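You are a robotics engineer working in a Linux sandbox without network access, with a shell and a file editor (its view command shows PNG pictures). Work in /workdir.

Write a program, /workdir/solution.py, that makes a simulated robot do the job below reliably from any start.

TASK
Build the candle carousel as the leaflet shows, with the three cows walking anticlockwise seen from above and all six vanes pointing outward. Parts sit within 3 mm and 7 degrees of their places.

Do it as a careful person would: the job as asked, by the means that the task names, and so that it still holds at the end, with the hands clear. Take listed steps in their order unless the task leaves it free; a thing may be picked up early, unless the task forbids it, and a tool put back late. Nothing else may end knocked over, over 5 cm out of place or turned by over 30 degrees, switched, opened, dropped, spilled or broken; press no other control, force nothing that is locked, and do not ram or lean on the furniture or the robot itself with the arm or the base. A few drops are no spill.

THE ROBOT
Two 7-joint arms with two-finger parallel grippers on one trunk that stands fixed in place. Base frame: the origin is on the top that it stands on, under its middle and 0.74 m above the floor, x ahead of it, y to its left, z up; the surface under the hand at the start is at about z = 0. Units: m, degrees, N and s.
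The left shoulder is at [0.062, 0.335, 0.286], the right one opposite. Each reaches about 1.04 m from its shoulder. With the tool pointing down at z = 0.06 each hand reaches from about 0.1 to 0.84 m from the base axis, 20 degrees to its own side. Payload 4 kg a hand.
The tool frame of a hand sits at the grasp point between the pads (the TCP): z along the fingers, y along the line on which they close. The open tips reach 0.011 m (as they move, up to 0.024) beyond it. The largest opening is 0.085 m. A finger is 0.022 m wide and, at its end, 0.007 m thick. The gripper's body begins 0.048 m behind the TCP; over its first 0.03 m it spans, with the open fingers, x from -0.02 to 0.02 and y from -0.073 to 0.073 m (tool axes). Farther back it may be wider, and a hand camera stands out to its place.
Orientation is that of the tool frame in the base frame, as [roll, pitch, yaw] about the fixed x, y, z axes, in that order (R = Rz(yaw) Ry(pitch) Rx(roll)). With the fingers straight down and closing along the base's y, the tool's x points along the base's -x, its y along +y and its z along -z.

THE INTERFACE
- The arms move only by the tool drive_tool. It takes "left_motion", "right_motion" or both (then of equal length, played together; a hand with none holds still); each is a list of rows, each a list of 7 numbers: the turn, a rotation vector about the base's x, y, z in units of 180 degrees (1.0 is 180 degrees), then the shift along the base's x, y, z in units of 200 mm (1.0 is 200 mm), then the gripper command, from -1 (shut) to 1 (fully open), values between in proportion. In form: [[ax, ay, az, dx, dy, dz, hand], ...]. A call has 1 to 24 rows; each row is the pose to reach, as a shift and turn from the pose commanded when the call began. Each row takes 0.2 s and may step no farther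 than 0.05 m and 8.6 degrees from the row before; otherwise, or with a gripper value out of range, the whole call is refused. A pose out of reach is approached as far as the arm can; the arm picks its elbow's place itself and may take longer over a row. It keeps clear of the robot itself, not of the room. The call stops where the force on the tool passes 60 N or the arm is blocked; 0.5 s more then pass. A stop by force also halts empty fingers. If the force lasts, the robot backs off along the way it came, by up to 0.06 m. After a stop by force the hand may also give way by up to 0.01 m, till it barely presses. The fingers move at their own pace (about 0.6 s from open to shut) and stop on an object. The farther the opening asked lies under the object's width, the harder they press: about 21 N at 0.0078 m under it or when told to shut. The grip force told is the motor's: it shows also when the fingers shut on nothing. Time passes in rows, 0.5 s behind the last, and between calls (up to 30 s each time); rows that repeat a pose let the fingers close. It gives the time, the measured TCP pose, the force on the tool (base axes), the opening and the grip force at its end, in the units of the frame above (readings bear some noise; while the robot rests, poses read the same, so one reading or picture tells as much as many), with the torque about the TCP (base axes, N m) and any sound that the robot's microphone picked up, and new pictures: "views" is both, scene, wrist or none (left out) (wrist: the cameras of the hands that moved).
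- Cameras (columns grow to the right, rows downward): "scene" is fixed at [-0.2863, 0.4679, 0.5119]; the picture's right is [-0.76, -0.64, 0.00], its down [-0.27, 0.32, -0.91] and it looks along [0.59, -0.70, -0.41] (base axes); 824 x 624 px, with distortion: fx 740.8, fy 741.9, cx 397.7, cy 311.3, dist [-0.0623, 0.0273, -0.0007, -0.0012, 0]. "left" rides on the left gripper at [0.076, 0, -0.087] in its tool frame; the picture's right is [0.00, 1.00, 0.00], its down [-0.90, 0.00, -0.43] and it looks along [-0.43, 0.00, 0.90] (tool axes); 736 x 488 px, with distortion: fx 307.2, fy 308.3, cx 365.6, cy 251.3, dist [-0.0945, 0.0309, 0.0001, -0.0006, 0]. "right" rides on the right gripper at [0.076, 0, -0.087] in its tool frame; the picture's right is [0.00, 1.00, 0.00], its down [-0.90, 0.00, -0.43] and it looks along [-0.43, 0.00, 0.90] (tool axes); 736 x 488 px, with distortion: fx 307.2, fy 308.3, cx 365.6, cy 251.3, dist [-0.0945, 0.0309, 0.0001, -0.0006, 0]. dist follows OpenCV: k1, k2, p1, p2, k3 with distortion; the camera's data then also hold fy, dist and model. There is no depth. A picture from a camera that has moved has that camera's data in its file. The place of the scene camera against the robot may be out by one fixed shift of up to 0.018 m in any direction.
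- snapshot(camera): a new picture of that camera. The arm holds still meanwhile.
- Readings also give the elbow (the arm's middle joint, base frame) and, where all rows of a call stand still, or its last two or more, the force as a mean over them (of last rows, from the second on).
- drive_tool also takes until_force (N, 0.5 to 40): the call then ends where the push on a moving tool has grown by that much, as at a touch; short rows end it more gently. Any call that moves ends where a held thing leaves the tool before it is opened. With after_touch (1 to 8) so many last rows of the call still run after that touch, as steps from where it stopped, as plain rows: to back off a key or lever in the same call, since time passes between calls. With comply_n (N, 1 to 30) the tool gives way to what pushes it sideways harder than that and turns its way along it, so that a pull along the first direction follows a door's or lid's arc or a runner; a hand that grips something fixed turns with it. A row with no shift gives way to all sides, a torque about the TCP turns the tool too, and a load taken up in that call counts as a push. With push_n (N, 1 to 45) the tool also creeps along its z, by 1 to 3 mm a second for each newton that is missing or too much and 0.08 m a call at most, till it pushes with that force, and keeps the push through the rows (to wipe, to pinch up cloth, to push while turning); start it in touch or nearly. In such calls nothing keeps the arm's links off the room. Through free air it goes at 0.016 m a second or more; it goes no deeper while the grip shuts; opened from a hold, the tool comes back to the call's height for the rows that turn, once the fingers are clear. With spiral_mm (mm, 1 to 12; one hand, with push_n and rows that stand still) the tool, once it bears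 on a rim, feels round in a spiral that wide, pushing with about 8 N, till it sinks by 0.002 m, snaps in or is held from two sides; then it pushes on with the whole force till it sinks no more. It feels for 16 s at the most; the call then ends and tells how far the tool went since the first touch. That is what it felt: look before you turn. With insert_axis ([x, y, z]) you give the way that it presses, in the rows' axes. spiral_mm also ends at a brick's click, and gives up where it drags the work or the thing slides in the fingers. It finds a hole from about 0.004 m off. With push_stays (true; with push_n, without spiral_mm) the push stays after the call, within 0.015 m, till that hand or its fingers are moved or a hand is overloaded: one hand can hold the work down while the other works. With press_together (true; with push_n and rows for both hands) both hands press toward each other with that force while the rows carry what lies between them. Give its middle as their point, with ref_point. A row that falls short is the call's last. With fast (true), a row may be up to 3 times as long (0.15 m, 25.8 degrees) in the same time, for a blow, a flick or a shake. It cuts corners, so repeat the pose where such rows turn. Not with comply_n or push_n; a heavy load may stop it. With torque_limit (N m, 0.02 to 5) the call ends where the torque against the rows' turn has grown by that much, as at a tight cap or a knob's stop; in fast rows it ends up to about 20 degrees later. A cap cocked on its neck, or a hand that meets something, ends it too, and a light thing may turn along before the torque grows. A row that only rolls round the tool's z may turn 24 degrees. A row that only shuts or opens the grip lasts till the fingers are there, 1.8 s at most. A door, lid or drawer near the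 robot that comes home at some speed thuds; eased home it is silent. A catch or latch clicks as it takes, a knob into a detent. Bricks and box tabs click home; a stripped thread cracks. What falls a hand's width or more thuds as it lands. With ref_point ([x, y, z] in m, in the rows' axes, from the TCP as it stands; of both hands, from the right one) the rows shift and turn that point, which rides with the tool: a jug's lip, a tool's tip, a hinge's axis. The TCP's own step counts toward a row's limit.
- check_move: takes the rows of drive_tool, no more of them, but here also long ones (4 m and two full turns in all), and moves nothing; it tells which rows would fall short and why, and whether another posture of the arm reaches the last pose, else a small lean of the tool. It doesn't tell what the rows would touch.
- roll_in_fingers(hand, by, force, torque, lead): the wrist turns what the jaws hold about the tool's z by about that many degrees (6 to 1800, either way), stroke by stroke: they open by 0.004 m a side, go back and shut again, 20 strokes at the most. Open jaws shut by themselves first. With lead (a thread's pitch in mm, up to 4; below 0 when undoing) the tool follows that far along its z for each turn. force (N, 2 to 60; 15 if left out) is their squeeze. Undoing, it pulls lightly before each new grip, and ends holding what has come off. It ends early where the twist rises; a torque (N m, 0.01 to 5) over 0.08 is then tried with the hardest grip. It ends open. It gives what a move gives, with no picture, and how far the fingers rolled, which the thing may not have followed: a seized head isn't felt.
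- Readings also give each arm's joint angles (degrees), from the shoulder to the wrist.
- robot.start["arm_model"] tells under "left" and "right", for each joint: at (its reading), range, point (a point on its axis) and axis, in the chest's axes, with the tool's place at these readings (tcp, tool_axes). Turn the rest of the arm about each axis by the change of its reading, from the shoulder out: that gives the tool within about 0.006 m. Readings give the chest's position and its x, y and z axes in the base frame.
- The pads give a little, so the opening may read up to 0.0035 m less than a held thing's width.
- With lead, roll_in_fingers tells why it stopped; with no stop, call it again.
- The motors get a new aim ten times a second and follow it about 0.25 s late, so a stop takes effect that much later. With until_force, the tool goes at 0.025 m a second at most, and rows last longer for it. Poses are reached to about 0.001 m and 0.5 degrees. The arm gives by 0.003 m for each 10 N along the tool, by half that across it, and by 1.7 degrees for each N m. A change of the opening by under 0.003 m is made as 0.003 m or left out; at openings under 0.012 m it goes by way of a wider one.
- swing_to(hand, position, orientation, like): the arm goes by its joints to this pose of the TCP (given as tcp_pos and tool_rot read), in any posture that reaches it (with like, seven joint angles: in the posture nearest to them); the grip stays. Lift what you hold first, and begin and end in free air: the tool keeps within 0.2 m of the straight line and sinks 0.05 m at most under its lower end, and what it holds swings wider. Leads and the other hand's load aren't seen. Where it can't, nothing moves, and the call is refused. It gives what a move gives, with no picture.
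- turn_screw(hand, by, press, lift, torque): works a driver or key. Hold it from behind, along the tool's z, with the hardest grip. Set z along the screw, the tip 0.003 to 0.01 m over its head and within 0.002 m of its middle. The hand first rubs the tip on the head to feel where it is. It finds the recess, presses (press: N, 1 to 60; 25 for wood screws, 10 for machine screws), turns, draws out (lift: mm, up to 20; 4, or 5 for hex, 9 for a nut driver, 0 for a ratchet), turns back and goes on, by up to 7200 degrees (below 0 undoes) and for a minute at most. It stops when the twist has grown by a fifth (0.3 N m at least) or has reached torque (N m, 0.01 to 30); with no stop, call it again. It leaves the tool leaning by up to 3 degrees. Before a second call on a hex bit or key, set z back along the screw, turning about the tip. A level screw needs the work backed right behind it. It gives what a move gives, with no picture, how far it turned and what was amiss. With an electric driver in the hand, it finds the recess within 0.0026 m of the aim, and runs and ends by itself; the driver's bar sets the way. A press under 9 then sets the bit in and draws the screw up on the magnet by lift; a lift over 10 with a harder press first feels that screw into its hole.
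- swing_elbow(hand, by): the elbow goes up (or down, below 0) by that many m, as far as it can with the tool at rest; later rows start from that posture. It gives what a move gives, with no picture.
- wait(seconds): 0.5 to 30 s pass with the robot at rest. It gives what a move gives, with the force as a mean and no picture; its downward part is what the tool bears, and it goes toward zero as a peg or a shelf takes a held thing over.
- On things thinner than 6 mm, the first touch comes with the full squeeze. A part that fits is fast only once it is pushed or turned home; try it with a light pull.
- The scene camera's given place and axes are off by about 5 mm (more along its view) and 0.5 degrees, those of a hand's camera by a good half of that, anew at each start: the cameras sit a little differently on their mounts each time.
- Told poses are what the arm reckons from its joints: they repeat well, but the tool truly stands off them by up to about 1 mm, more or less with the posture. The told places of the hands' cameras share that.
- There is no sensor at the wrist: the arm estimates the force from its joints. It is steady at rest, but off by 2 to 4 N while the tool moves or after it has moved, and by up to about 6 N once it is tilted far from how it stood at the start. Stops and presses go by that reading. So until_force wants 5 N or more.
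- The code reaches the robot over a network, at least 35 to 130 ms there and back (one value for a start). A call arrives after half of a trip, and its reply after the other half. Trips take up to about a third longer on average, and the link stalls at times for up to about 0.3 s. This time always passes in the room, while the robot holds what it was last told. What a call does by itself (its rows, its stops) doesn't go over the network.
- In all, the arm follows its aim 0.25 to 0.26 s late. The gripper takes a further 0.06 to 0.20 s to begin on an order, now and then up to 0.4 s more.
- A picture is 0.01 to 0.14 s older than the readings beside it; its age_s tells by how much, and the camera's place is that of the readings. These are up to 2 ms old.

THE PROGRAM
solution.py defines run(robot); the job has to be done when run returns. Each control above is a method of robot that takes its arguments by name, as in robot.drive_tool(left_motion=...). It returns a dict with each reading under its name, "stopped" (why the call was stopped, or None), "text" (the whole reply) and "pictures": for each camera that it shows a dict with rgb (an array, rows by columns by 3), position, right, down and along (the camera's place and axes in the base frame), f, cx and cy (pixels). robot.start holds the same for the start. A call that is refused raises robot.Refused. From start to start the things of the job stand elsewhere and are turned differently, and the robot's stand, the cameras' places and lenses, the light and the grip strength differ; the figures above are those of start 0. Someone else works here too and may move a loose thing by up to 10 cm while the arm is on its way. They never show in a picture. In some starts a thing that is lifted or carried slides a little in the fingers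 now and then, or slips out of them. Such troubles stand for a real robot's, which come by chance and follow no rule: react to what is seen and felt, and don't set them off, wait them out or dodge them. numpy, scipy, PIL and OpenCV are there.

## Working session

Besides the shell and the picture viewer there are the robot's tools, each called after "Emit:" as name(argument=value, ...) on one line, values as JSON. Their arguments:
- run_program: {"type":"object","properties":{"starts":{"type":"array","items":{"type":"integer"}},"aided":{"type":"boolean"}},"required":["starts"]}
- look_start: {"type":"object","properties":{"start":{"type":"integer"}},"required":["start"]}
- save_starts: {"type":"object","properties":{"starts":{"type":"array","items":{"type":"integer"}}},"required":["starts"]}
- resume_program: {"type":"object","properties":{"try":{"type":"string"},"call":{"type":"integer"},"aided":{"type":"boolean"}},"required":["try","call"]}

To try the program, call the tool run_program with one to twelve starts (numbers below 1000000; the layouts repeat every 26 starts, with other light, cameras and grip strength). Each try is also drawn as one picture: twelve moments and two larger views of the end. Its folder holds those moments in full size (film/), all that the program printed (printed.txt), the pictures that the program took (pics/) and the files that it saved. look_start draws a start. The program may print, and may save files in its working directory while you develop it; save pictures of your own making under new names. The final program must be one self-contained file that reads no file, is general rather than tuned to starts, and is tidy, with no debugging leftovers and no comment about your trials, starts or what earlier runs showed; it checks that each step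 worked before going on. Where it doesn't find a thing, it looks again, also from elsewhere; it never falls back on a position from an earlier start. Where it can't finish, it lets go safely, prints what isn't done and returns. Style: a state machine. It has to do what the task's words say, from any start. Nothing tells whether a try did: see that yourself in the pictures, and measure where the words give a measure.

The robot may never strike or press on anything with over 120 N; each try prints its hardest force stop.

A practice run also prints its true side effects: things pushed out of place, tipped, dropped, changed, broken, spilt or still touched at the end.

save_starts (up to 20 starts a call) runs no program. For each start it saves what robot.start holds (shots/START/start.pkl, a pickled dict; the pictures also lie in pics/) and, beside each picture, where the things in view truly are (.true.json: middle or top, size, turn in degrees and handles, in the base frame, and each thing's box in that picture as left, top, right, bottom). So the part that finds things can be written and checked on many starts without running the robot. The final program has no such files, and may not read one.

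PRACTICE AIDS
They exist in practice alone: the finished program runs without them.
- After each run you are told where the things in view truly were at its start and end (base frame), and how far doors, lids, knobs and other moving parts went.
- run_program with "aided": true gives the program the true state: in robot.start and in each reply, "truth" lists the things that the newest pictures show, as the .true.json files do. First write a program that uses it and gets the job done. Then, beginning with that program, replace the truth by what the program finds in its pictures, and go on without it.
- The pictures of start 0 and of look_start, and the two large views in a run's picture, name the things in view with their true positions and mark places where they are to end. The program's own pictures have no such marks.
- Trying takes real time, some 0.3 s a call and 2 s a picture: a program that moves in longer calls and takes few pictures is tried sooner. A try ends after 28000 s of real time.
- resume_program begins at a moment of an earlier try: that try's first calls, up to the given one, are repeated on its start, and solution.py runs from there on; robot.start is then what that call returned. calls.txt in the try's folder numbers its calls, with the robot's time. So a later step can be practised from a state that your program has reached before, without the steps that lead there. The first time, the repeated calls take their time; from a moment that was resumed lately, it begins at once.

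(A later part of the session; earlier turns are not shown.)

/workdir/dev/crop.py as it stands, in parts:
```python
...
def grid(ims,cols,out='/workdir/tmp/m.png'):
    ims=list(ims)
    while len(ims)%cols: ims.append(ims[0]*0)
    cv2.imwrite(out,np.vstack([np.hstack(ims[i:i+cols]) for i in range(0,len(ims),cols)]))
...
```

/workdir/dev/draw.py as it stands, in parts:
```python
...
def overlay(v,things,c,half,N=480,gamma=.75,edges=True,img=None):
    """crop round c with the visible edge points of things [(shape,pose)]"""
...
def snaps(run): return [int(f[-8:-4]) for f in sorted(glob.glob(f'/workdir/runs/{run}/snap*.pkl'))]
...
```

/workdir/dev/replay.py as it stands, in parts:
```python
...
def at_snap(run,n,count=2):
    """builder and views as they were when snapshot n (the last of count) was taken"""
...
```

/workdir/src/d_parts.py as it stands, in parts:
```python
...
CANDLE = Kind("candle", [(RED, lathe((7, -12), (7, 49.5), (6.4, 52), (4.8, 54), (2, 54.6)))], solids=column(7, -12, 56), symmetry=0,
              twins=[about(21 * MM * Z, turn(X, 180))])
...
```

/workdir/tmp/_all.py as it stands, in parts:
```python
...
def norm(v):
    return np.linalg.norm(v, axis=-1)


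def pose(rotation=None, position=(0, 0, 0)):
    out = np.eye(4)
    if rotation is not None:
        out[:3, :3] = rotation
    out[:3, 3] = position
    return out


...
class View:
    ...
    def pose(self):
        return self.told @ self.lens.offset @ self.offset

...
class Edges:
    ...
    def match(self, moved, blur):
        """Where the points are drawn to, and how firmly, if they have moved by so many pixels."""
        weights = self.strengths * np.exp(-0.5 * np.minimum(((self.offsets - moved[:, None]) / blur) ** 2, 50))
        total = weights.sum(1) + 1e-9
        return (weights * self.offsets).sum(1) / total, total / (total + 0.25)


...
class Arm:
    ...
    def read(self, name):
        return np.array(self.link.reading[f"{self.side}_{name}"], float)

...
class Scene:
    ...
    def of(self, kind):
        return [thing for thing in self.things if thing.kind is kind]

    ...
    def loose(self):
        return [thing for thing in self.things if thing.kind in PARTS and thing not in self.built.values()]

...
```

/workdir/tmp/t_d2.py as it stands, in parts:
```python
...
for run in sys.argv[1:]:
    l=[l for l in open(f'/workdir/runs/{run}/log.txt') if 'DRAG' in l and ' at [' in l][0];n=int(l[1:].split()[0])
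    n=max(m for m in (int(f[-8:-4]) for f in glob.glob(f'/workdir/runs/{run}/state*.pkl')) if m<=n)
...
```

```bash
cd /workdir
sed -n 128,196p src/f_find.py; grep -n "^def \|^class \|^[A-Z_, ]* = " src/e_vision.py src/f_colour.py src/a_geometry.py | cut -c1-170; sed -n '/^class Belief/,/^def calibrate/p' src/e_vision.py; sed -n '/^def recognise/,$p' src/f_colour.py
```

```text
def nearest_views(views, point, count):
    views = [view for view in views if view.sees(view.project(point[None])[0])[0] and view.project(point)[1] > 0.05]
    return sorted(views, key=lambda view: norm(view.pose[:3, 3] - point))[:count]


def seeds(kind, views, known, heights, count, upright_only=False, astray=False):
    """Points where unexplained paint of this kind is thickest, among the kit or else outside it."""
    size = 0.02 if kind is PLATTER else 0.004
    volume = chart(views, [HIDE, GREEN] if kind is COW else kind.shape.colours[:1], heights, known)
    volume = ndimage.gaussian_filter(volume.mean(0, keepdims=True) if upright_only else volume, (0, size / CELL, size / CELL))
    volume[:, taken(thing for thing in known if thing.kind is LEAFLET) | (among_the_kit(known) == astray)] = -1
    return [point + heights[k] * Z for score, k, point in peaks(volume, count, 0.025) if score > -0.6]


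def hunches(kind, views, known):
    """Beliefs to try for a loose part: first as it usually stands, then lying in any way, high up, at last by the other kit."""
    if kind in (PILLAR, CANDLE):
        heights = TRAY_TOP * MM + kind.shape.points[:, 2].max() * np.array([0.15, 0.4, 0.65, 0.9])
        for point in seeds(kind, views, known, heights, 3, True):
            yield Belief(shift((*point[:2], TRAY_TOP * MM)), (0.15, 0.15, 0.01), (3 * MM, 3 * MM, 0.2 * MM)), 100
    if kind is PLATTER:
        for point in seeds(kind, views, known, [0.02, 0.03, 0.04], 2):
            yield Belief(shift((*point[:2], 0.022)), (13, 13, 0.01), 6 * MM), 3000
            yield Belief(shift((*point[:2], 0.02)), (16, 16, 0.01), 5 * MM), 8000
            yield Belief(shift(point), 120, 10 * MM), 6000
        return
    for heights, count, astray in (((0.006, 0.018, 0.03, 0.045), 4, False), (np.arange(0.06, 0.2, 0.015), 2, False), ((0.006, 0.018), 4, True)):
        for point in seeds(kind, views, known, heights, count, astray=astray):
            yield anyhow(kind, point, 0.3 * kind.shape.radius), 3000


def convincing(thing):
    return thing is not None and thing.support > (0.7 if thing.kind is PLATTER else 0.55) and merit(thing) > 0


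def merit(thing):
    """How much better a thing fits than a wrong guess would. No candle stands on its tip."""
    if thing is None or thing.kind is CANDLE and thing.place[2, 2] < -0.8:
        return -9
    return thing.cover + thing.support - {COW: 1.0, CANDLE: 1.0, CROSSBAR: 1.1}.get(thing.kind, 1.3)


def find_loose(kind, views, known):
    """One more part of this kind that rests on something, or None. By the other kit it has to be plain to see."""
    best, ground = None, join([TABLE] + [thing.solids() for thing in known if thing.kind not in (LEAFLET, PANE_RACK)])
    for belief, tries in hunches(kind, views, known):
        thing = recognise(kind, belief, nearest_views(views, apply(belief.place, kind.shape.middle), 6), known, tries)
        if thing and kind is PLATTER:
            find_turn([thing], views, known)
            track([thing], [Belief(thing.place, 2, 2.5 * MM)], nearest_views(views, thing.place[:3, 3], 8), known)
        if thing and clearance(kind.solids, thing.place, ground)[0] < 15 * MM and (among_the_kit(known, thing.middle - 0.02 * Y) or convincing(thing)):
            best = max(best, thing, key=merit)
        if convincing(best):
            return best
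    return best if merit(best) > -0.3 else None


CALIBRATION = ((16, 7), (12, 5), (8, 4), (6, 3), (4, 2))


def calibrate(things, views, known, stages):
    """Fit things and cameras together, which tells how the cameras sit on the hands."""
    beliefs = [standing(thing.place, 3, 3 * MM) if thing.shape.colours[0] in (DARK, BROWN) else Belief(thing.place, 0.2 if not thing.kind.symmetry else 3, MM)
               for thing in things]
    others = [thing for thing in known if thing not in things and thing.kind is not LEAFLET]
    fit(things, beliefs, views, others, stages, loose_lenses=True)
    fit(things, beliefs, views, others, FINE, views, True)
src/e_vision.py:5:CANVAS = (792, 536)
src/e_vision.py:6:CENTRE = np.array(CANVAS) / 2
src/e_vision.py:7:GAMMA, FAR = 1.9, 2.0
src/e_vision.py:8:AROUND = unit(np.array(list(itertools.product((-2, -0.5, 0.5, 2), repeat=3))))
src/e_vision.py:11:class Lens:
src/e_vision.py:25:class View:
src/e_vision.py:73:def sample(image, pixels, how=cv2.INTER_LINEAR):
src/e_vision.py:81:class Edges:
src/e_vision.py:135:class Belief:
src/e_vision.py:158:POSTURE_ERROR = Belief(np.eye(4), 0.1, 0.6 * MM)
src/e_vision.py:159:MOUNT_ERROR = Belief(np.eye(4), 0.4, 3 * MM)
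src/e_vision.py:160:ROUGH = ((8, 3.0), (5, 2.0), (3, 1.2), (2, 0.7), (2, 0.5))
src/e_vision.py:161:FINE = ROUGH[2:]
src/e_vision.py:164:def fit(things, beliefs, views, others=(), stages=FINE, loose_views=(), loose_lenses=False):
src/f_colour.py:6:PAINTS = (
src/f_colour.py:27:TONE_LOW, TONE_STEP, TONE_COUNT = np.array([-3, -1, -0.9], "f4"), np.array([0.1, 0.016, 0.016], "f4"), (42, 88, 160)
src/f_colour.py:30:def tones(rgb):
src/f_colour.py:37:def tone_table():
src/f_colour.py:49:def evidence(view, paints, known=(), low=(0, 0), high=CANVAS, above=1.0, depth=FAR):
src/f_colour.py:71:def table_tone(views):
src/f_colour.py:85:class Judge:
src/f_colour.py:129:def distinct(kind, places, count, apart=0.004):
src/f_colour.py:140:def search(kind, belief, judge, tries):
src/f_colour.py:166:def recognise(kind, belief, views, known, tries=600):
src/f_colour.py:185:def track(things, beliefs, views, known, loose_views=()):
src/a_geometry.py:19:MM = 0.001
src/a_geometry.py:20:X, Y, Z = np.eye(3)
src/a_geometry.py:25:def unit(v):
src/a_geometry.py:30:def norm(v):
src/a_geometry.py:34:def pose(rotation=None, position=(0, 0, 0)):
src/a_geometry.py:42:def shift(position):
src/a_geometry.py:46:def turn(axis, degrees):
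src/a_geometry.py:50:def twist(step):
src/a_geometry.py:55:def twists(steps):
src/a_geometry.py:61:def about(point, motion):
src/a_geometry.py:66:def frame(z, x, position=(0, 0, 0)):
src/a_geometry.py:73:def inverse(t):
src/a_geometry.py:77:def apply(t, points):
src/a_geometry.py:81:def rotation_vector(t):
src/a_geometry.py:85:def angle_between(a, b):
src/a_geometry.py:89:def difference(a, b):
src/a_geometry.py:94:def between(a, b, share):
src/a_geometry.py:99:def heading(direction):
src/a_geometry.py:103:def level(degrees):
src/a_geometry.py:107:def upright(position, degrees=0.0):
src/a_geometry.py:111:def align(a, b):
src/a_geometry.py:119:def wrapped(angle, period=360.0):
class Belief:
    """How far a thing may be from a place: degrees about and metres along the given axes."""

    def __init__(self, place, turns, shifts, axes=None):
        self.place, self.axes = place, shift(place[:3, 3]) if axes is None else axes
        self.spread = np.r_[np.radians(turns) * np.ones(3), np.multiply(shifts, np.ones(3))]
        t = inverse(self.axes) @ place
        carry = np.block([[t[:3, :3], np.zeros((3, 3))], [np.cross(np.eye(3), t[:3, 3]) @ t[:3, :3], t[:3, :3]]])
        self.whiten = carry / self.spread[:, None]

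    def miss(self, places):
        t = inverse(self.axes) @ places @ inverse(self.place) @ self.axes
        return np.concatenate([rotation_vector(t), t[..., :3, 3]], -1) / self.spread

    def varied(self, places, spread, random):
        """The places, each moved at random along the axes as they ride with it."""
        axes = inverse(self.place) @ self.axes
        moves = twists(random.normal(size=(len(places), 6)) * np.minimum(spread, self.spread))
        level_axes = places @ axes
        level_axes[:, :3, :3] = self.axes[:3, :3]
        return level_axes @ moves @ np.linalg.inv(level_axes) @ places


POSTURE_ERROR = Belief(np.eye(4), 0.1, 0.6 * MM)
MOUNT_ERROR = Belief(np.eye(4), 0.4, 3 * MM)
ROUGH = ((8, 3.0), (5, 2.0), (3, 1.2), (2, 0.7), (2, 0.5))
FINE = ROUGH[2:]


def fit(things, beliefs, views, others=(), stages=FINE, loose_views=(), loose_lenses=False):
    """Move the things till their edges lie on those in the pictures. A thing's support is the share of
    its edges that found one; the least of them is returned."""
    for view in loose_views:
        view.offset = np.eye(4)
    lenses = list(dict.fromkeys(view.lens for view in views)) if loose_lenses else []
    cameras = list(loose_views) + lenses
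    slots = {owner: slice(6 * i, 6 * i + 6) for i, owner in enumerate(list(things) + cameras)}
    for reach, blur in stages:
        base, lean = np.zeros((6 * len(slots),) * 2), np.zeros(6 * len(slots))
        priors = [(thing, belief, thing.place) for thing, belief in zip(things, beliefs)]
        priors += [(camera, MOUNT_ERROR if camera in lenses else POSTURE_ERROR, camera.offset) for camera in cameras]
        for owner, belief, place in priors:
            base[slots[owner], slots[owner]] = belief.whiten.T @ belief.whiten
            lean[slots[owner]] = -belief.whiten.T @ belief.miss(place)
        found = []
        for thing, view in itertools.product(things, views):
            if view.faces(thing):
                edges = Edges(view, thing.shape, thing.place, [(t.shape, t.place) for t in (*things, *others) if t is not thing], reach)
                owners = [thing] + [camera for camera in (view, view.lens) if camera in slots]
                found.append((thing, edges, np.r_[tuple(slots[owner] for owner in owners)],
                              np.hstack([edges.by_thing] + [edges.by_camera] * (len(owners) - 1))))
        step = np.zeros(len(lean))
        for _ in range(4):
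            normal, side = base.copy(), lean.copy()
            for _, edges, index, jacobian in found:
                wanted, weight = edges.match(jacobian @ step[index], blur)
                weighted = jacobian.T * (weight / (0.25 + blur ** 2))
                normal[np.ix_(index, index)] += weighted @ jacobian
                side[index] += weighted @ wanted
            step = np.linalg.solve(normal, side)
        for thing in things:
            thing.place = thing.place @ twist(step[slots[thing]])
        for camera in cameras:
            camera.offset = camera.offset @ twist(step[slots[camera]])
    for thing in things:
        weights = np.concatenate([edges.match(jacobian @ step[index], 0.5)[1] for t, edges, index, jacobian in found if t is thing] + [[]])
        thing.support = weights.sum() / 0.8 / (len(weights) + 8)
    return min(thing.support for thing in things)
def recognise(kind, belief, views, known, tries=600):
    """The thing at its best place within the belief, with how well its colours and its edges fit there.
    With no tries, only the edges draw it from the believed place."""
    judge = Judge(kind.shape, belief, views, known)
    if not judge.windows:
        return None
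    options, places = [], list(search(kind, belief, judge, tries)) if tries else [belief.place]
    if belief.spread[:3].min() > 0.6:
        places += [place @ twin for place in places[:2] for twin in kind.twins]
    for place in places:
        thing = Thing(kind, place)
        near = Belief(place, 6, 3 * MM, shift(thing.middle)) if belief.spread[:3].max() > 0.6 else belief
        fit([thing], [near], views, known, ROUGH[1:])
        judge.rate(thing)
        options.append(thing)
    most = max([abs(thing.score) for thing in options] + [1e-9])
    return max(options, key=lambda thing: 0.6 * thing.score / most + thing.support)


def track(things, beliefs, views, known, loose_views=()):
    """Follow a part, and the things beside it, from their believed places. Edges that run side by side
    can hold a fit at a wrong place, so the part starts from several."""
    kind, belief, options = things[0].kind, beliefs[0], []
    judge = Judge(kind.shape, belief, views, [*known, *things[1:]])
    scattered = belief.varied(np.tile(belief.place, (8, 1, 1)), 9, np.random.default_rng(0))
    for start in (belief.place, *search(kind, belief, judge, 600), *scattered):
        trial = [Thing(kind, start)] + [Thing(thing.kind, thing.place) for thing in things[1:]]
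        fit(trial, beliefs, views, known, ROUGH if start is belief.place else ROUGH[1:], loose_views)
        judge.rate(trial[0])
        surprise = math.log(1 + (belief.miss(trial[0].place) ** 2).sum() / 4)
        options.append((np.mean([t.support for t in trial[1:]] + [0]) / 2 + trial[0].support + 0.2 * trial[0].cover - 0.04 * surprise, trial))
        if trial[0].support > 0.85:
            break
    for thing, best in zip(things, max(options, key=lambda option: option[0])[1]):
        thing.place, thing.support, thing.cover = best.place, best.support, best.cover
```

```bash
cd /workdir && export OPENBLAS_NUM_THREADS=1 && grep -n "CANDLE\|PILLAR" src/d_parts.py src/c_shapes.py | cut -c1-260; sed -n '/^class Thing/,/^def /p;/^def standing/,/^def find_flat/p' src/*.py | head -60; cat > tmp/a.py <<'EOF'
exec(open('/workdir/dev/replay.py').read())
run='027_start246'
ims=[]
for n in (743,821,887,956,1121,1203):
    b,vs=at_snap(run,n,1);v=vs[0];c=[t for t in b.scene.loose() if t.kind is CANDLE][0]
    ims.append(overlay(v,[(c.shape,c.place)],c.middle,.05,400))
grid(ims,3)
EOF
timeout 560 python3 tmp/a.py
```

```text
src/d_parts.py:63:PILLAR_SHOULDER = 115
src/d_parts.py:64:PILLAR = Kind("pillar", [(LIGHT, lathe(*profile)) for profile in (
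src/d_parts.py:66:    ((6.5, 104.5), (9, 107), (9, PILLAR_SHOULDER)), ((4.9, PILLAR_SHOULDER), (4.9, 125), (3.9, 126)),
src/d_parts.py:68:    solids=column(4.9, -11, 126) + column(7, 20, 95) + column(9, 0, 20) + column(9, 95, PILLAR_SHOULDER), symmetry=0)
src/d_parts.py:70:CANDLE = Kind("candle", [(RED, lathe((7, -12), (7, 49.5), (6.4, 52), (4.8, 54), (2, 54.6)))], solids=column(7, -12, 56), symmetry=0,
src/d_parts.py:92:CANDLE_TRAY = Kind("candle tray", [(BROWN, prism(oblong(62.6, 60, 6.5), 0, TRAY_TOP))], symmetry=2)
src/d_parts.py:93:PILLAR_TRAY = Kind("pillar tray", [(BROWN, prism(oblong(50, 23, 6.5), 0, TRAY_TOP))], symmetry=2)
class Thing:
    """A thing at a place. Support and cover tell how well its edges and its colours fitted when it was found."""

    def __init__(self, kind, place):
        self.kind, self.shape, self.place = kind, kind.shape, place
        self.support = self.cover = self.score = 0.0

    @property
    def middle(self):
        return apply(self.place, self.shape.middle)

    def solids(self):
        return self.kind.solids.at(self.place)


def spot(x, z, length, height):
def standing(place, degrees, metres):
    """The belief in a thing that can only slide and turn on what it stands on."""
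    return Belief(place, (0.05, 0.05, degrees), (metres, metres, 0.1 * MM))


def anyhow(kind, point, metres):
    """The belief in a thing that lies in any way with its middle near a point."""
    return Belief(shift(point - kind.shape.middle), 120, metres, shift(point))


def nearest_views(views, point, count):
    views = [view for view in views if view.sees(view.project(point[None])[0])[0] and view.project(point)[1] > 0.05]
    return sorted(views, key=lambda view: norm(view.pose[:3, 3] - point))[:count]


def seeds(kind, views, known, heights, count, upright_only=False, astray=False):
    """Points where unexplained paint of this kind is thickest, among the kit or else outside it."""
    size = 0.02 if kind is PLATTER else 0.004
    volume = chart(views, [HIDE, GREEN] if kind is COW else kind.shape.colours[:1], heights, known)
    volume = ndimage.gaussian_filter(volume.mean(0, keepdims=True) if upright_only else volume, (0, size / CELL, size / CELL))
    volume[:, taken(thing for thing in known if thing.kind is LEAFLET) | (among_the_kit(known) == astray)] = -1
    return [point + heights[k] * Z for score, k, point in peaks(volume, count, 0.025) if score > -0.6]


def hunches(kind, views, known):
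    """Beliefs to try for a loose part: first as it usually stands, then lying in any way, high up, at last by the other kit."""
    if kind in (PILLAR, CANDLE):
        heights = TRAY_TOP * MM + kind.shape.points[:, 2].max() * np.array([0.15, 0.4, 0.65, 0.9])
        for point in seeds(kind, views, known, heights, 3, True):
            yield Belief(shift((*point[:2], TRAY_TOP * MM)), (0.15, 0.15, 0.01), (3 * MM, 3 * MM, 0.2 * MM)), 100
    if kind is PLATTER:
        for point in seeds(kind, views, known, [0.02, 0.03, 0.04], 2):
            yield Belief(shift((*point[:2], 0.022)), (13, 13, 0.01), 6 * MM), 3000
            yield Belief(shift((*point[:2], 0.02)), (16, 16, 0.01), 5 * MM), 8000
            yield Belief(shift(point), 120, 10 * MM), 6000
        return
    for heights, count, astray in (((0.006, 0.018, 0.03, 0.045), 4, False), (np.arange(0.06, 0.2, 0.015), 2, False), ((0.006, 0.018), 4, True)):
        for point in seeds(kind, views, known, heights, count, astray=astray):
            yield anyhow(kind, point, 0.3 * kind.shape.radius), 3000


def convincing(thing):
    return thing is not None and thing.support > (0.7 if thing.kind is PLATTER else 0.55) and merit(thing) > 0
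```

View /workdir/tmp/m.png

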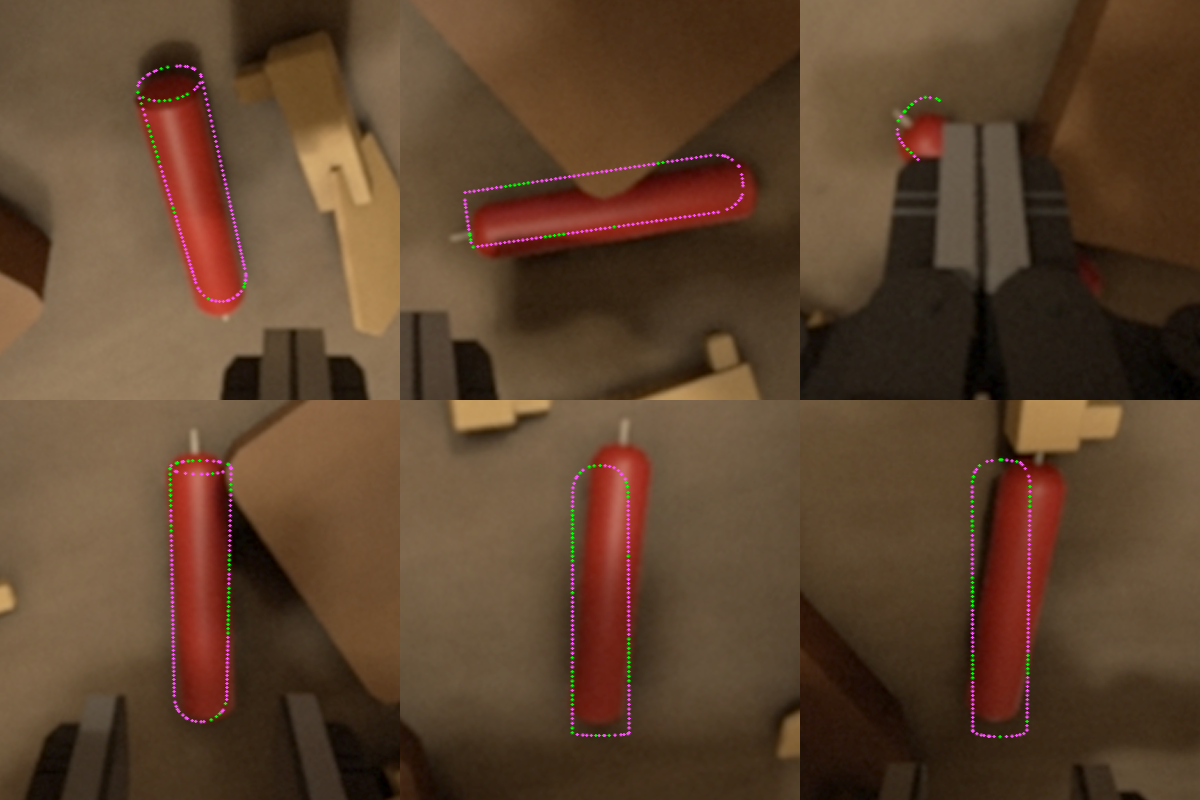

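```bash
cd /workdir && export OPENBLAS_NUM_THREADS=1 && sed -n 1,30p src/d_parts.py | cut -c1-200; sed -n 60,76p src/d_parts.py | cut -c1-200; sed -n 4,26p src/f_colour.py | cut -c1-160; sed -n '/^def evidence/,/^def table_tone/p;/^class Judge/,/^def distinct/p' src/f_colour.py; cat > tmp/a.py <<'EOF'
exec(open('/workdir/dev/replay.py').read())
import re
ims=[]
for s in (235,239,244,246,251,254):
    run=f'027_start{s}';L=open(f'/workdir/runs/{run}/log.txt').read().split('\n')
    ns=[int(re.match(r'\[(\d+)',L[i+1]).group(1)) for i,l in enumerate(L) if 'RELEASE' in l and 'candle' in L[i+1]]
    for n in ns[-2:]:
        b,vs=at_snap(run,n,2);v=vs[1];c=min(b.scene.of(CANDLE),key=lambda t:norm(t.middle-vs[0].pose[:3,3]) + (t in b.scene.built.values()))
        im=overlay(v,[],c.middle+.005*Z,.05,260);cv2.putText(im,f"{s}/{n}",(5,18),0,.6,(0,255,255),2);ims.append(im)
grid(ims,6)
EOF
timeout 560 python3 tmp/a.py
```

```text
# ------------------------------------------------------------------ the parts of the kit and the things round it

class Kind:
    """What a part looks like and what room it takes, in its own frame, which has z up when it is built in.
    Twins are turns after which it looks much the same."""

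    def __init__(self, name, pieces, marks=(), solids=None, symmetry=1, twins=()):
        self.name, self.shape, self.symmetry, self.twins = name, Shape(pieces, marks), symmetry, twins
        self.solids = solids or join(block(points.min(0), points.max(0)) for _, points in pieces)


class Thing:
    """A thing at a place. Support and cover tell how well its edges and its colours fitted when it was found."""

    def __init__(self, kind, place):
        self.kind, self.shape, self.place = kind, kind.shape, place
        self.support = self.cover = self.score = 0.0

    @property
    def middle(self):
        return apply(self.place, self.shape.middle)

    def solids(self):
        return self.kind.solids.at(self.place)


def spot(x, z, length, height):
    return sideways(circle(1, 12) * [length, height] + [x, z], 6)
                   (WHITE, spot(-9.7, 20.8, 5.2, 3.9)), (WHITE, spot(2.3, 18.5, 3.8, 3.4))],
           twins=[about(-2 * MM * X, turn(Z, 180))])

PILLAR_SHOULDER = 115
PILLAR = Kind("pillar", [(LIGHT, lathe(*profile)) for profile in (
    ((9, 0), (9, 7), (6.5, 10)), ((6.5, 12), (8.45, 16), (6.5, 20)), ((7, 10), (7, 105)), ((6.5, 95), (8.45, 99), (6.5, 103)),
    ((6.5, 104.5), (9, 107), (9, PILLAR_SHOULDER)), ((4.9, PILLAR_SHOULDER), (4.9, 125), (3.9, 126)),
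    ((3.9, -11), (4.9, -10), (4.9, 0)))],
    solids=column(4.9, -11, 126) + column(7, 20, 95) + column(9, 0, 20) + column(9, 95, PILLAR_SHOULDER), symmetry=0)

CANDLE = Kind("candle", [(RED, lathe((7, -12), (7, 49.5), (6.4, 52), (4.8, 54), (2, 54.6)))], solids=column(7, -12, 56), symmetry=0,
              twins=[about(21 * MM * Z, turn(X, 180))])

CROSSBAR = Kind("crossbar", [(DARK, prism(oblong(82, 12, 5.3), 0, 12))],
                [mark for half, x in ((4.95, 0), (5.6, SOCKET_RADIUS), (5.6, -SOCKET_RADIUS))
                 for mark in (hole(half, 8, x, 0, 12), hole(half, 8, x, 0, 0)[::-1])], symmetry=2)


# Each paint as a few clouds of tones (see tones) relative to the table's: middle, and the root of the spread.
PAINTS = (
    (TOP, (-1.20, -0.100, 0.070), (0.600, 0.030, 0.070, -0.020, -0.024, 0.030)),
    (TOP, (-0.30, -0.068, 0.033), (0.200, 0.007, 0.032, -0.006, -0.009, 0.014)),
    (TOP, (-0.00, 0.004, -0.003), (0.158, 0.007, 0.024, -0.005, -0.006, 0.012)),
    (LIGHT, (-0.45, -0.411, 0.160), (0.300, 0.015, 0.053, -0.017, -0.012, 0.019)),
    (LIGHT, (0.16, -0.275, 0.092), (0.208, 0.032, 0.039, -0.015, -0.012, 0.014)),
    (LIGHT, (0.41, -0.213, 0.051), (0.170, 0.011, 0.034, -0.015, -0.012, 0.018)),
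    (DARK, (-1.04, -0.217, 0.298), (0.300, 0.016, 0.072, -0.006, -0.028, 0.026)),
    (DARK, (-0.43, -0.165, 0.242), (0.171, 0.026, 0.058, -0.020, -0.027, 0.019)),
    (DARK, (-0.21, -0.018, 0.144), (0.185, 0.045, 0.051, -0.038, -0.035, 0.019)),
    (BROWN, (-0.90, -0.321, 0.283), (0.242, 0.002, 0.048, -0.013, -0.008, 0.023)),
    (BROWN, (-0.23, -0.225, 0.197), (0.179, 0.030, 0.051, -0.017, -0.018, 0.014)),
    (RED, (-1.32, -0.112, 1.178), (0.329, 0.008, 0.078, 0.010, -0.043, 0.147)),
    (RED, (-0.30, 0.110, 0.666), (0.314, 0.035, 0.034, -0.157, -0.063, 0.094)),
    (HIDE, (-0.85, -0.348, 0.481), (0.395, 0.100, 0.082, -0.100, -0.056, 0.053)),
    (HIDE, (-0.34, -0.242, 0.399), (0.273, 0.095, 0.080, -0.059, -0.040, 0.023)),
    (GREEN, (-1.49, -0.394, -0.249), (0.391, -0.072, 0.129, -0.049, 0.047, 0.149)),
    (GREEN, (-0.54, -0.414, -0.419), (0.275, 0.037, 0.098, -0.003, 0.084, 0.079)),
    (WHITE, (-0.17, 0.001, 0.047), (0.191, 0.017, 0.040, -0.020, -0.007, 0.034)),
    (WHITE, (0.39, 0.100, -0.061), (0.258, 0.015, 0.024, -0.028, -0.006, 0.024)),
)
def evidence(view, paints, known=(), low=(0, 0), high=CANVAS, above=1.0, depth=FAR):
    """How far each pixel of a window speaks for each paint. Known things explain their own pixels,
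    and those that reach over the given height may hide what is looked for."""
    window = slice(low[1], high[1]), slice(low[0], high[0])
    if view.tone_index is None:
        tone = tones(cv2.GaussianBlur(view.rgb.astype("f4"), (0, 0), 0.8)) - view.lens.table_tone.astype("f4")
        cell = np.rint((tone - TONE_LOW) / TONE_STEP).astype(np.int32)
        view.tone_index = np.ravel_multi_index(cell.transpose(2, 0, 1), TONE_COUNT, mode="clip").astype(np.int32)
    maps = np.array([tone_table()[paint][view.tone_index[window]] for paint in paints], "f4")
    explained, hidden = np.zeros((2, *view.range.shape), np.uint8)
    for thing in known:
        if view.faces(thing):
            for paint, points in zip(thing.shape.colours, thing.shape.pieces):
                points = apply(thing.place, points)
                for mask, applies in ((explained, paint in paints), (hidden, points[:, 2].max() > above)):
                    if applies:
                        view.paint(mask, points, 1)
    explained = cv2.dilate(explained[window], np.ones((4, 4))) > 0
    maps = np.where(explained, np.minimum(maps, 0), maps)
    return np.where(hidden[window] > 0, np.maximum(maps, -0.25), maps) * (view.range[window] > depth)


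def table_tone(views):
class Judge:
    """Scores places of a shape by how much of its paint it covers in some views, and how little else."""

    def __init__(self, shape, belief, views, known):
        centre, reach = apply(belief.place, shape.middle), shape.radius + 2.5 * belief.spread[3:].max() + 0.005
        points, normals, self.areas, colours, self.shown = shape.patches
        self.middle, self.normals = shape.middle, normals.T.astype("f4")
        self.points = np.vstack([points.T, np.ones(len(points))]).astype("f4")
        paints, self.layers = np.unique(colours, return_inverse=True)
        self.windows = []
        for view in views:
            pixel, depth = view.project(centre)
            half = reach * view.lens.focal / max(depth - reach, 0.03) * (1 + 0.3 * norm(pixel - CENTRE) / view.lens.focal)
            low, high = (np.clip(pixel + sign * half, 0, CANVAS).astype(int) for sign in (-1, 1))
            if depth > 0.04 and (high - low).min() > 8:
                maps = np.pad(evidence(view, list(paints), known, low, high, centre[2] + 4 * MM, depth + 5 * MM), ((0, 0), (2, 2), (2, 2)))
                lens = np.array([[view.lens.focal, 0, CENTRE[0] - low[0] + 2], [0, view.lens.focal, CENTRE[1] - low[1] + 2], [0, 0, 1]])
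                self.windows.append((view.pose[:3, 3], lens @ inverse(view.pose)[:3], depth, maps, view.lens.focal))
        self.focus(0.3 * MM)

    def focus(self, blur):
        self.blurred = [np.vstack([cv2.GaussianBlur(layer, (0, 0), max(blur * focal / depth, 0.5)) for layer in maps])
                        for _, _, depth, maps, focal in self.windows]

    def __call__(self, places):
        """The area in square metres that fits less the area that does not, and the area that is in sight."""
        score, sighted = np.zeros((2, len(places)))
        for (eye, projection, depth, maps, _), image in zip(self.windows, self.blurred):
            sight = unit(np.einsum("nji,nj->ni", places[:, :3, :3], eye - places[:, :3, 3]) - self.middle)
            weights = np.maximum(sight.astype("f4") @ self.normals, 0) * self.shown[np.rint(3 * sight + 3).astype(int) @ [49, 7, 1]]
            u, v, w = ((projection @ places).transpose(1, 0, 2).reshape(-1, 4).astype("f4") @ self.points).reshape(3, len(places), -1)
            w = 1 / np.maximum(w, 0.02)
            rows = np.clip(v * w, 0, maps.shape[1] - 1) + (self.layers * maps.shape[1]).astype("f4")
            found = cv2.remap(image, u * w, rows, cv2.INTER_LINEAR)
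            weights *= w * w
            score += (weights * found) @ self.areas * depth ** 2
            sighted += (weights * (np.abs(found) > 0.02)) @ self.areas * depth ** 2
        return score, sighted

    def rate(self, thing):
        (thing.score,), (sighted,) = self(thing.place[None])
        thing.cover = thing.score / (sighted + 2e-5)


def distinct(kind, places, count, apart=0.004):
```

View /workdir/tmp/m.png

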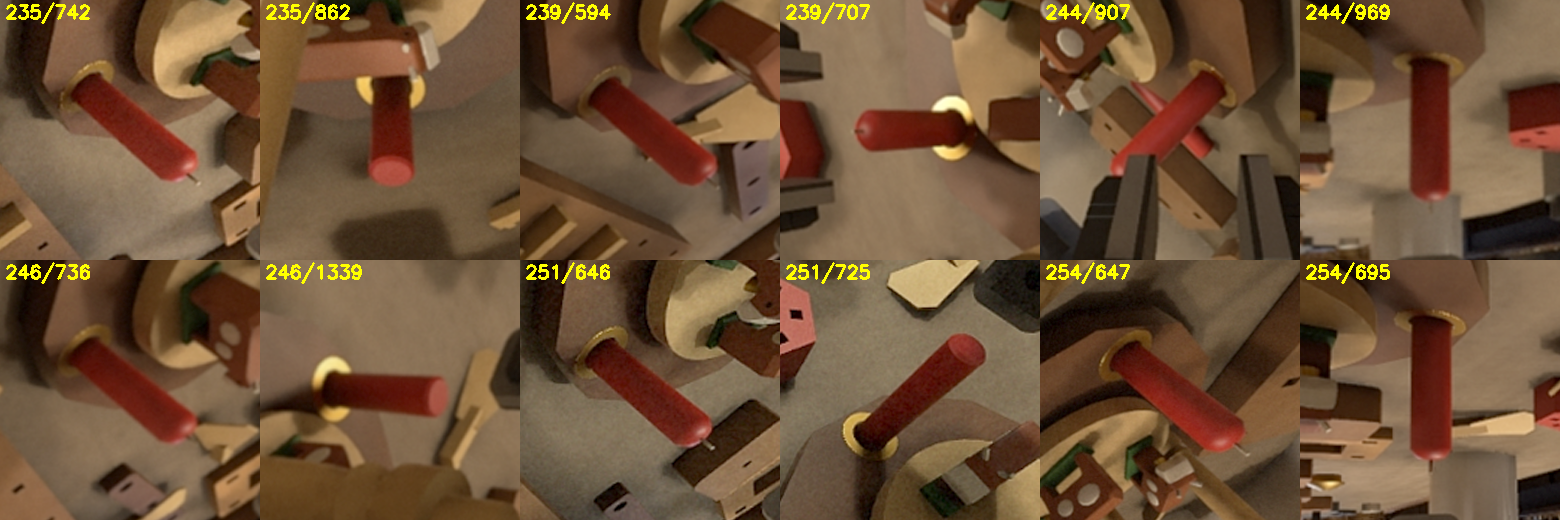

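```bash
cd /workdir && export OPENBLAS_NUM_THREADS=1; cat dev/ends.py; ls runs/026_start223 runs/026_start223/film | head -40; python3 dev/tl.py 026_start223 500 1400 | cut -c1-1500; grep -il "candle" runs/022*/printed.txt runs/026*/printed.txt
```

```text
# montage: the finished carousel in the last wrist picture that sees it best, per start
import sys;exec(open('/workdir/dev/lib.py').read())
tiles=[]
for d in sorted(glob.glob(f'/workdir/runs/{sys.argv[1]}_start*'),key=lambda d:int(d.split('start')[1])):
    fs=sorted(glob.glob(d+'/pics/*.png'),key=lambda f:int(os.path.basename(f).split('_')[0]))[-15:]
    best=None
    for f in fs:
        p=load_pic(f);im=p['rgb'].astype(int);red=((im[...,0]>1.9*im[...,1])&(im[...,0]>90)).astype('u1')
        c=np.array([.28,-.11,.18]);uv,z=proj(p,c[None]);
        n,lab,st,cen=cv2.connectedComponentsWithStats(cv2.dilate(red,np.ones((9,9),'u1')))
        for k in range(1,n):
            u,v=cen[k];q=onplane(p,(u,v),.18)
            if norm((q-c)[:2])<.1:
                s=-norm(np.array([u-368,(v-200)*1.5]))+st[k,4]/20
                if best is None or s>best[0]: best=(s,p,int(u),int(v),norm(q-np.array(p['position'])))
    _,p,u,v,dist=best;h=int(307*.125/dist);im=cv2.copyMakeBorder(p['rgb'],h,h,h,h,0)[v:v+2*h,u:u+2*h]
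    im=cv2.resize((255*(im/255)**.75).astype('u1'),(330,330),interpolation=cv2.INTER_CUBIC);cv2.putText(im,d.split('start')[1],(5,22),0,.7,(0,255,255),2);tiles.append(im)
tiles+=[tiles[0]*0]*(-len(tiles)%4)
cv2.imwrite('/workdir/tmp/ends.png',np.vstack([np.hstack(tiles[i:i+4]) for i in range(0,len(tiles),4)])[:,:,::-1])
runs/026_start223:
calls.txt
film
film.png
pics
printed.txt
solution.py

runs/026_start223/film:
00_0s.png
01_47s.png
02_109s.png
03_216s.png
04_342s.png
05_548s.png
06_749s.png
07_979s.png
08_1229s.png
09_1538s.png
10_1896s.png
11_2247s.png
281r@503(52,-41,18) 288r@527(42,0,12) 289l@527(43,21,24) 291l@529(41,17,22) 292r@529(42,0,12) 297l@532(40,15,20) 304l@536(31,16,19) 305r@537(43,-4,18) 307r@539(41,-0,15) 308l@540(31,16,19) 314r@543(41,2,13) 324r@550(15,-4,22) 325l@550(35,-16,18) 327r@551(15,-4,9) 328l@552(35,-16,18) 330r@553(15,-4,10) 331l@554(35,-16,18) 333r@555(15,-4,10) 334l@557(35,-16,18) 336r@557(15,-4,10) 337l@558(35,-16,18) 339r@558(16,-4,11) 340l@560(35,-16,18) 342r@560(16,-4,11) 343l@562(35,-16,18) 349r@565(16,-4,11) 350l@566(35,-16,18) 352r@567(16,-4,12) 353l@568(35,-16,18) 355r@570(16,-4,12) 356l@570(35,-16,18) 358r@571(16,-4,11) 359l@571(35,-16,18) 362r@573(16,-4,11) 363l@573(35,-16,18) 365r@574(16,-4,11) 366l@575(35,-16,18) 372r@579(16,-4,11) 373l@580(35,-16,18) 375r@581(16,-4,11) 376l@582(35,-16,18) 378r@583(16,-4,11) 379l@583(35,-16,18) 381r@585(16,-4,11) 382l@585(35,-16,18) 384r@586(16,-4,11) 385l@587(35,-16,18) 387r@590(16,-4,11) 388l@590(35,-16,18) 393r@596(16,-4,11) 394l@596(35,-16,18) 396r@600(16,-4,12) 397l@600(35,-16,18) 399r@601(16,-4,11) 400l@602(35,-16,18) 402r@603(16,-4,12) 403l@603(35,-16,18) 405r@605(16,-4,12) 406l@605(35,-16,18) 408r@606(16,-4,12) 409l@607(35,-16,18) 414r@610(16,-4,12) 415l@611(35,-16,18) 417r@613(16,-4,11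) 418l@614(35,-16,18) 420r@615(16,-4,11) 421l@616(35,-16,18) 423r@618(16,-4,11) 424l@620(35,-16,18) 426r@623(17,-3,12) 427l@623(35,-16,18) 429r@631(16,-3,12) 430l@633(35,-16,18) 435r@644(16,-3,11) 436l@645(35,-16,18) 438r@646(16,-2,12) 439l@647(35,-16,18) 441r@65
[SURVEY 695-741 @1040]
 745l@1110(43,-6,21) 750l@1114(43,-6,20) 755l@1118(43,-6,19) 756r@1119(35,-26,13) 758l@1121(43,-6,17) 759r@1121(35,-26,13) 761l@1123(43,-6,17) 762r@1124(35,-26,13) 780l@1136(43,-6,21) 781r@1137(35,-26,13) 787r@1143(36,11,16) 793r@1153(36,11,15) 799r@1162(28,-14,30) 800l@1163(41,-8,19) 802r@1166(28,-13,29) 803l@1168(41,-8,19) 805r@1170(28,-13,29) 806l@1178(41,-8,19) 808r@1185(28,-13,29) 809l@1185(41,-8,19) 817r@1191(28,-13,28) 818l@1192(41,-8,19) 820r@1193(28,-13,27) 821l@1194(41,-8,19) 823r@1196(28,-13,27) 824l@1197(41,-8,19) 842r@1240(28,-13,30) 843l@1243(41,-8,19) 850r@1254(18,-2,17) 855r@1260(18,-2,16) 862r@1264(32,-15,31) 863l@1264(31,5,21) 865r@1266(32,-15,30) 866l@1267(31,5,21) 868r@1269(32,-15,30) 869l@1270(31,5,21) 888r@1321(32,-14,33) 889l@1322(31,5,21) 896r@1337(49,2,19) 901r@1346(49,2,17) 908r@1356(37,-3,33) 909l@1358(26,5,24) 911r@1360(37,-3,31) 912l@1362(26,5,24) 914r@1367(37,-3,31) 915l@1369(26,5,24) 917r@1373(37,-3,31) 918l@1374(26,5,24)
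runs/022_start133/printed.txt
runs/022_start135/printed.txt
runs/026_start209/printed.txt
runs/026_start222/printed.txt
runs/026_start223/printed.txt
```

```bash
cd /workdir && export OPENBLAS_NUM_THREADS=1 && for s in 235 239 244 251 254; do echo == $s;  grep -v "r\]    fine\|CHOOSE\|EXAMINE\|RECOVER\|SURVEY\|INSERT\|RELEASE" runs/027_start$s/log.txt | sed 's/^\[\([0-9]*\) [0-9]*s [0-9]*r\]/\1/' | awk '/DROP candle/{f=1} /PICK .* crossbar/{f=0} f' | grep "sight candle\|PICK.*candle\|DRAG\|TROUBLE\|PASS" | cut -c1-110; done
```

```text
== 235
644 TROUBLE the candle slipped in the right hand
695 PICK left candle at [ 297.71 -299.09   43.73] up[ 0.01 -0.01  1.  ] cost 0.75 w14 o28 z[ 0.  0. -1.] x[-0.
698   sight candle (-0.4 1.5 0.3 / 0.8 0.1 -0.2) s0.75/c0.63 s0.68/c0.76
742 DRAG left candle at [ 359.07 -172.81    3.75] way [-28.19  10.26   0.  ] cost 14.90 z[ 0. -0. -1.]
747   sight candle (4.3 0.3 1.3 / -1.8 -5.9 -0.6) s0.81/c0.75 s0.79/c0.75
750 TROUBLE the left hand met something
807 PICK right candle at [ 358.67 -172.4     4.66] up[1.   0.   0.06] cost 7.68 w14 o20 z[-0.77  0.   -0.64] x
813   sight candle (0.9 -0.3 -0.1 / 0.2 -1.4 0.0) s0.79/c0.40 s0.80/c0.35
876 TROUBLE the vane slipped in the left hand
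== 239
607 TROUBLE the candle slipped in the left hand
663 PICK left candle at [ 333.34 -257.97   45.04] up[ 0. -0.  1.] cost 1.18 w14 o28 z[ 0.  0. -1.] x[ 0.87 -0.
669   sight candle (-0.1 -0.1 0.9 / -0.2 -0.7 -0.2) s0.72/c0.59 s0.74/c0.61
== 244
799 TROUBLE the candle slipped in the right hand
852 PICK right candle at [ 296.67 -398.67   44.53] up[-0. -0.  1.] cost 1.31 w14 o28 z[ 0.  0. -1.] x[-0.87 -0
857   sight candle (0.0 1.2 0.2 / 0.2 -0.8 0.1) s0.79/c0.48 s0.73/c0.75
907 PICK right candle at [ 305.29 -239.53    3.94] up[ 1.   0.  -0.1] cost 6.29 w14 o28 z[-0.97  0.    0.26] x
912   sight candle (-1.6 1.1 2.9 / 0.6 4.6 1.4) s0.74/c0.90 s0.75/c0.91
912 PICK right candle at [ 302.68 -238.11    3.77] up[ 1.   -0.   -0.02] cost 7.69 w14 o28 z[-1.  0. -0.] x[ 0
914   sight candle (-0.9 -0.2 -0.5 / 0.1 0.5 0.3) s0.64/c0.92 s0.58/c0.89
919 PASS_ON cost 3.78 w14 o28 z[ 0.  0. -1.] x[-0.26 -0.97  0.  ] tip[ 0.  0. 26.]
== 251
543 TROUBLE the candle slipped in the left hand
596 PICK left candle at [ 297.56 -297.65   44.24] up[ 0. -0.  1.] cost 0.76 w14 o28 z[ 0.  0. -1.] x[0.5  0.87
599   sight candle (-1.1 0.4 0.6 / 0.3 0.0 0.3) s0.77/c0.56 s0.74/c0.74
646 PICK left candle at [ 365.28 -173.62    8.19] up[ 1.    0.   -0.05] cost 9.42 w14 o28 z[-1.  0. -0.] x[-0.
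651   sight candle (-3.7 -0.8 0.8 / -0.8 3.9 0.0) s0.84/c0.78 s0.85/c0.79
656 PASS_ON cost 7.82 w14 o28 z[0.87 0.   0.5 ] x[-0.5   0.    0.87] tip[4.33 0.   2.5 ]
672 PASS_ON cost 3.81 w14 o28 z[ 0.  0. -1.] x[ 0.71 -0.71  0.  ] tip[ 0.  0. 26.]
== 254
545 TROUBLE the candle slipped in the left hand
601 PICK right candle at [345.14 -90.27  42.81] up[0.6 0.  0.8] cost 2.78 w14 o28 z[-0.71  0.   -0.71] x[ 0.71
607   sight candle (-0.4 0.0 0.3 / 0.6 -0.2 -0.1) s0.86/c0.87 s0.81/c0.89
647 PICK left candle at [ 357.81 -297.64   45.54] up[0.02 0.02 1.  ] cost 1.01 w14 o28 z[ 0.  0. -1.] x[-0.71 
654   sight candle (-0.8 -0.4 0.5 / -0.5 0.4 0.3) s0.78/c0.58 s0.75/c0.76
```

```bash
cd /workdir && export OPENBLAS_NUM_THREADS=1 && cat runs/022_start133/printed.txt runs/022_start135/printed.txt runs/026_start223/printed.txt; cat > tmp/a.py <<'EOF'
exec(open('/workdir/dev/replay.py').read())
import re
ims=[]
def shots(run,lo,hi):
    return [n for n in snaps(run) if lo<=n<=hi]
for run,ns in (('027_start244',[914]+shots('027_start244',919,940)[:5]),('027_start251',[651]+shots('027_start251',656,690)[:5])):
    for n in ns:
        b,vs=at_snap(run,n,1);v=vs[0];c=min(b.scene.loose(),key=lambda t:(t.kind is not CANDLE))
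        im=overlay(v,[],c.middle,.045,400);cv2.putText(im,f"{run[-3:]}/{n} {norm(c.middle-v.pose[:3,3])*1e3:.0f}",(5,18),0,.6,(0,255,255),2);ims.append(im)
grid(ims,4)
EOF
timeout 560 python3 tmp/a.py; sed -n '/^class Edges/,/^class Belief/p' src/e_vision.py; sed -n '/^def lathe/,/^def /p' src/*.py
```

```text
Setback: the candle does not go in.
Setback: the right arm did not get where it was sent.
Setback: the right arm did not get where it was sent.
The carousel is built.
Setback: the candle does not sit in its place.
The carousel is built.
Setback: the candle does not sit in its place.
The carousel is built.
class Edges:
    """Points on a thing's visible edges in one view, and the steps in brightness found across them."""

    def __init__(self, view, shape, place, others, reach, spacing=3.0):
        eye = view.pose[:3, 3]
        own_eye = apply(inverse(place), eye)
        pixel = norm(own_eye - shape.middle) / view.lens.focal
        edge, share = shape.outline(own_eye, pixel * max(spacing, shape.radius / pixel / 30))
        a, b = shape.points[shape.edges[edge]].transpose(1, 0, 2)
        points = a + share[:, None] * (b - a)
        pixels, depth = view.project(apply(place, points))
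        keep = np.flatnonzero(view.sees(pixels, depth) & (depth > 0.03))
        keep = keep[~shape.hulls.hide(points[keep], own_eye, -0.05 * MM)]
        for other_shape, other_place in others:
            to_other = inverse(other_place) @ place
            middle = apply(inverse(to_other), other_shape.middle) - own_eye
            sight = points[keep] - own_eye
            share_of_way = np.clip(sight @ middle / (sight * sight).sum(1), 0, 1)
            near = np.flatnonzero(norm(sight * share_of_way[:, None] - middle) < other_shape.radius)
            if len(near):
                hidden = other_shape.hulls.hide(apply(to_other, points[keep[near]] + 1.5 * MM * unit(-sight[near])),
                                                apply(to_other, own_eye), 0.3 * MM)
                keep = np.delete(keep, near[hidden])
        self.edge, self.share, self.points, self.pixels = edge[keep], share[keep], points[keep], pixels[keep]
        along = unit(view.project(apply(place, self.points + MM * unit(b - a)[keep]))[0] - self.pixels)
        self.normals = along[:, ::-1] * [1, -1]
        self.find_steps(view, along, depth[keep], reach)
        to_camera = inverse(view.pose) @ place
        seen = apply(to_camera, self.points)
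        pull = np.column_stack([self.normals, -(self.normals * seen[:, :2]).sum(1) / seen[:, 2]]) * view.lens.focal / seen[:, 2:]
        self.by_camera = -np.hstack([np.cross(seen, pull), pull])
        pull = pull @ to_camera[:3, :3]
        self.by_thing = np.hstack([np.cross(self.points, pull), pull])

    def find_steps(self, view, along, depth, reach):
        steps = np.arange(-reach - 2, reach + 2.1, 0.5)
        pixels = (self.pixels[:, None, None] + steps[:, None, None] * self.normals[:, None, None]
                  + np.array([-1.3, 0, 1.3])[:, None] * along[:, None, None])
        profile = sample(view.rgb, pixels).mean(2, dtype="f4") ** GAMMA
        size = norm(profile[:, 4:] + profile[:, 3:-1] - profile[:, 1:-3] - profile[:, :-4]) / 3
        before, peak, after = size[:, :-2], size[:, 1:-1], size[:, 2:]
        brightness = (profile[:, 3:-3].mean(2) + 30) ** (1 / GAMMA)
        contrast = peak / (GAMMA * brightness ** (GAMMA - 1)) / (1.6 + 0.02 * brightness)
        free = view.sees(pixels[:, 3:-3, 1], depth[:, None])
        self.strengths = ((peak > before) & (peak >= after) & free) * contrast ** 3 / (1 + contrast ** 3)
        self.offsets = steps[3:-3] + 0.25 * (before - after) / np.minimum(before + after - 2 * peak, -1e-6)

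    def match(self, moved, blur):
        """Where the points are drawn to, and how firmly, if they have moved by so many pixels."""
        weights = self.strengths * np.exp(-0.5 * np.minimum(((self.offsets - moved[:, None]) / blur) ** 2, 50))
        total = weights.sum(1) + 1e-9
        return (weights * self.offsets).sum(1) / total, total / (total + 0.25)


class Belief:
def lathe(*profile):
    return np.vstack([flat(circle(radius), z) for radius, z in profile])


def sideways(profile, half):
```

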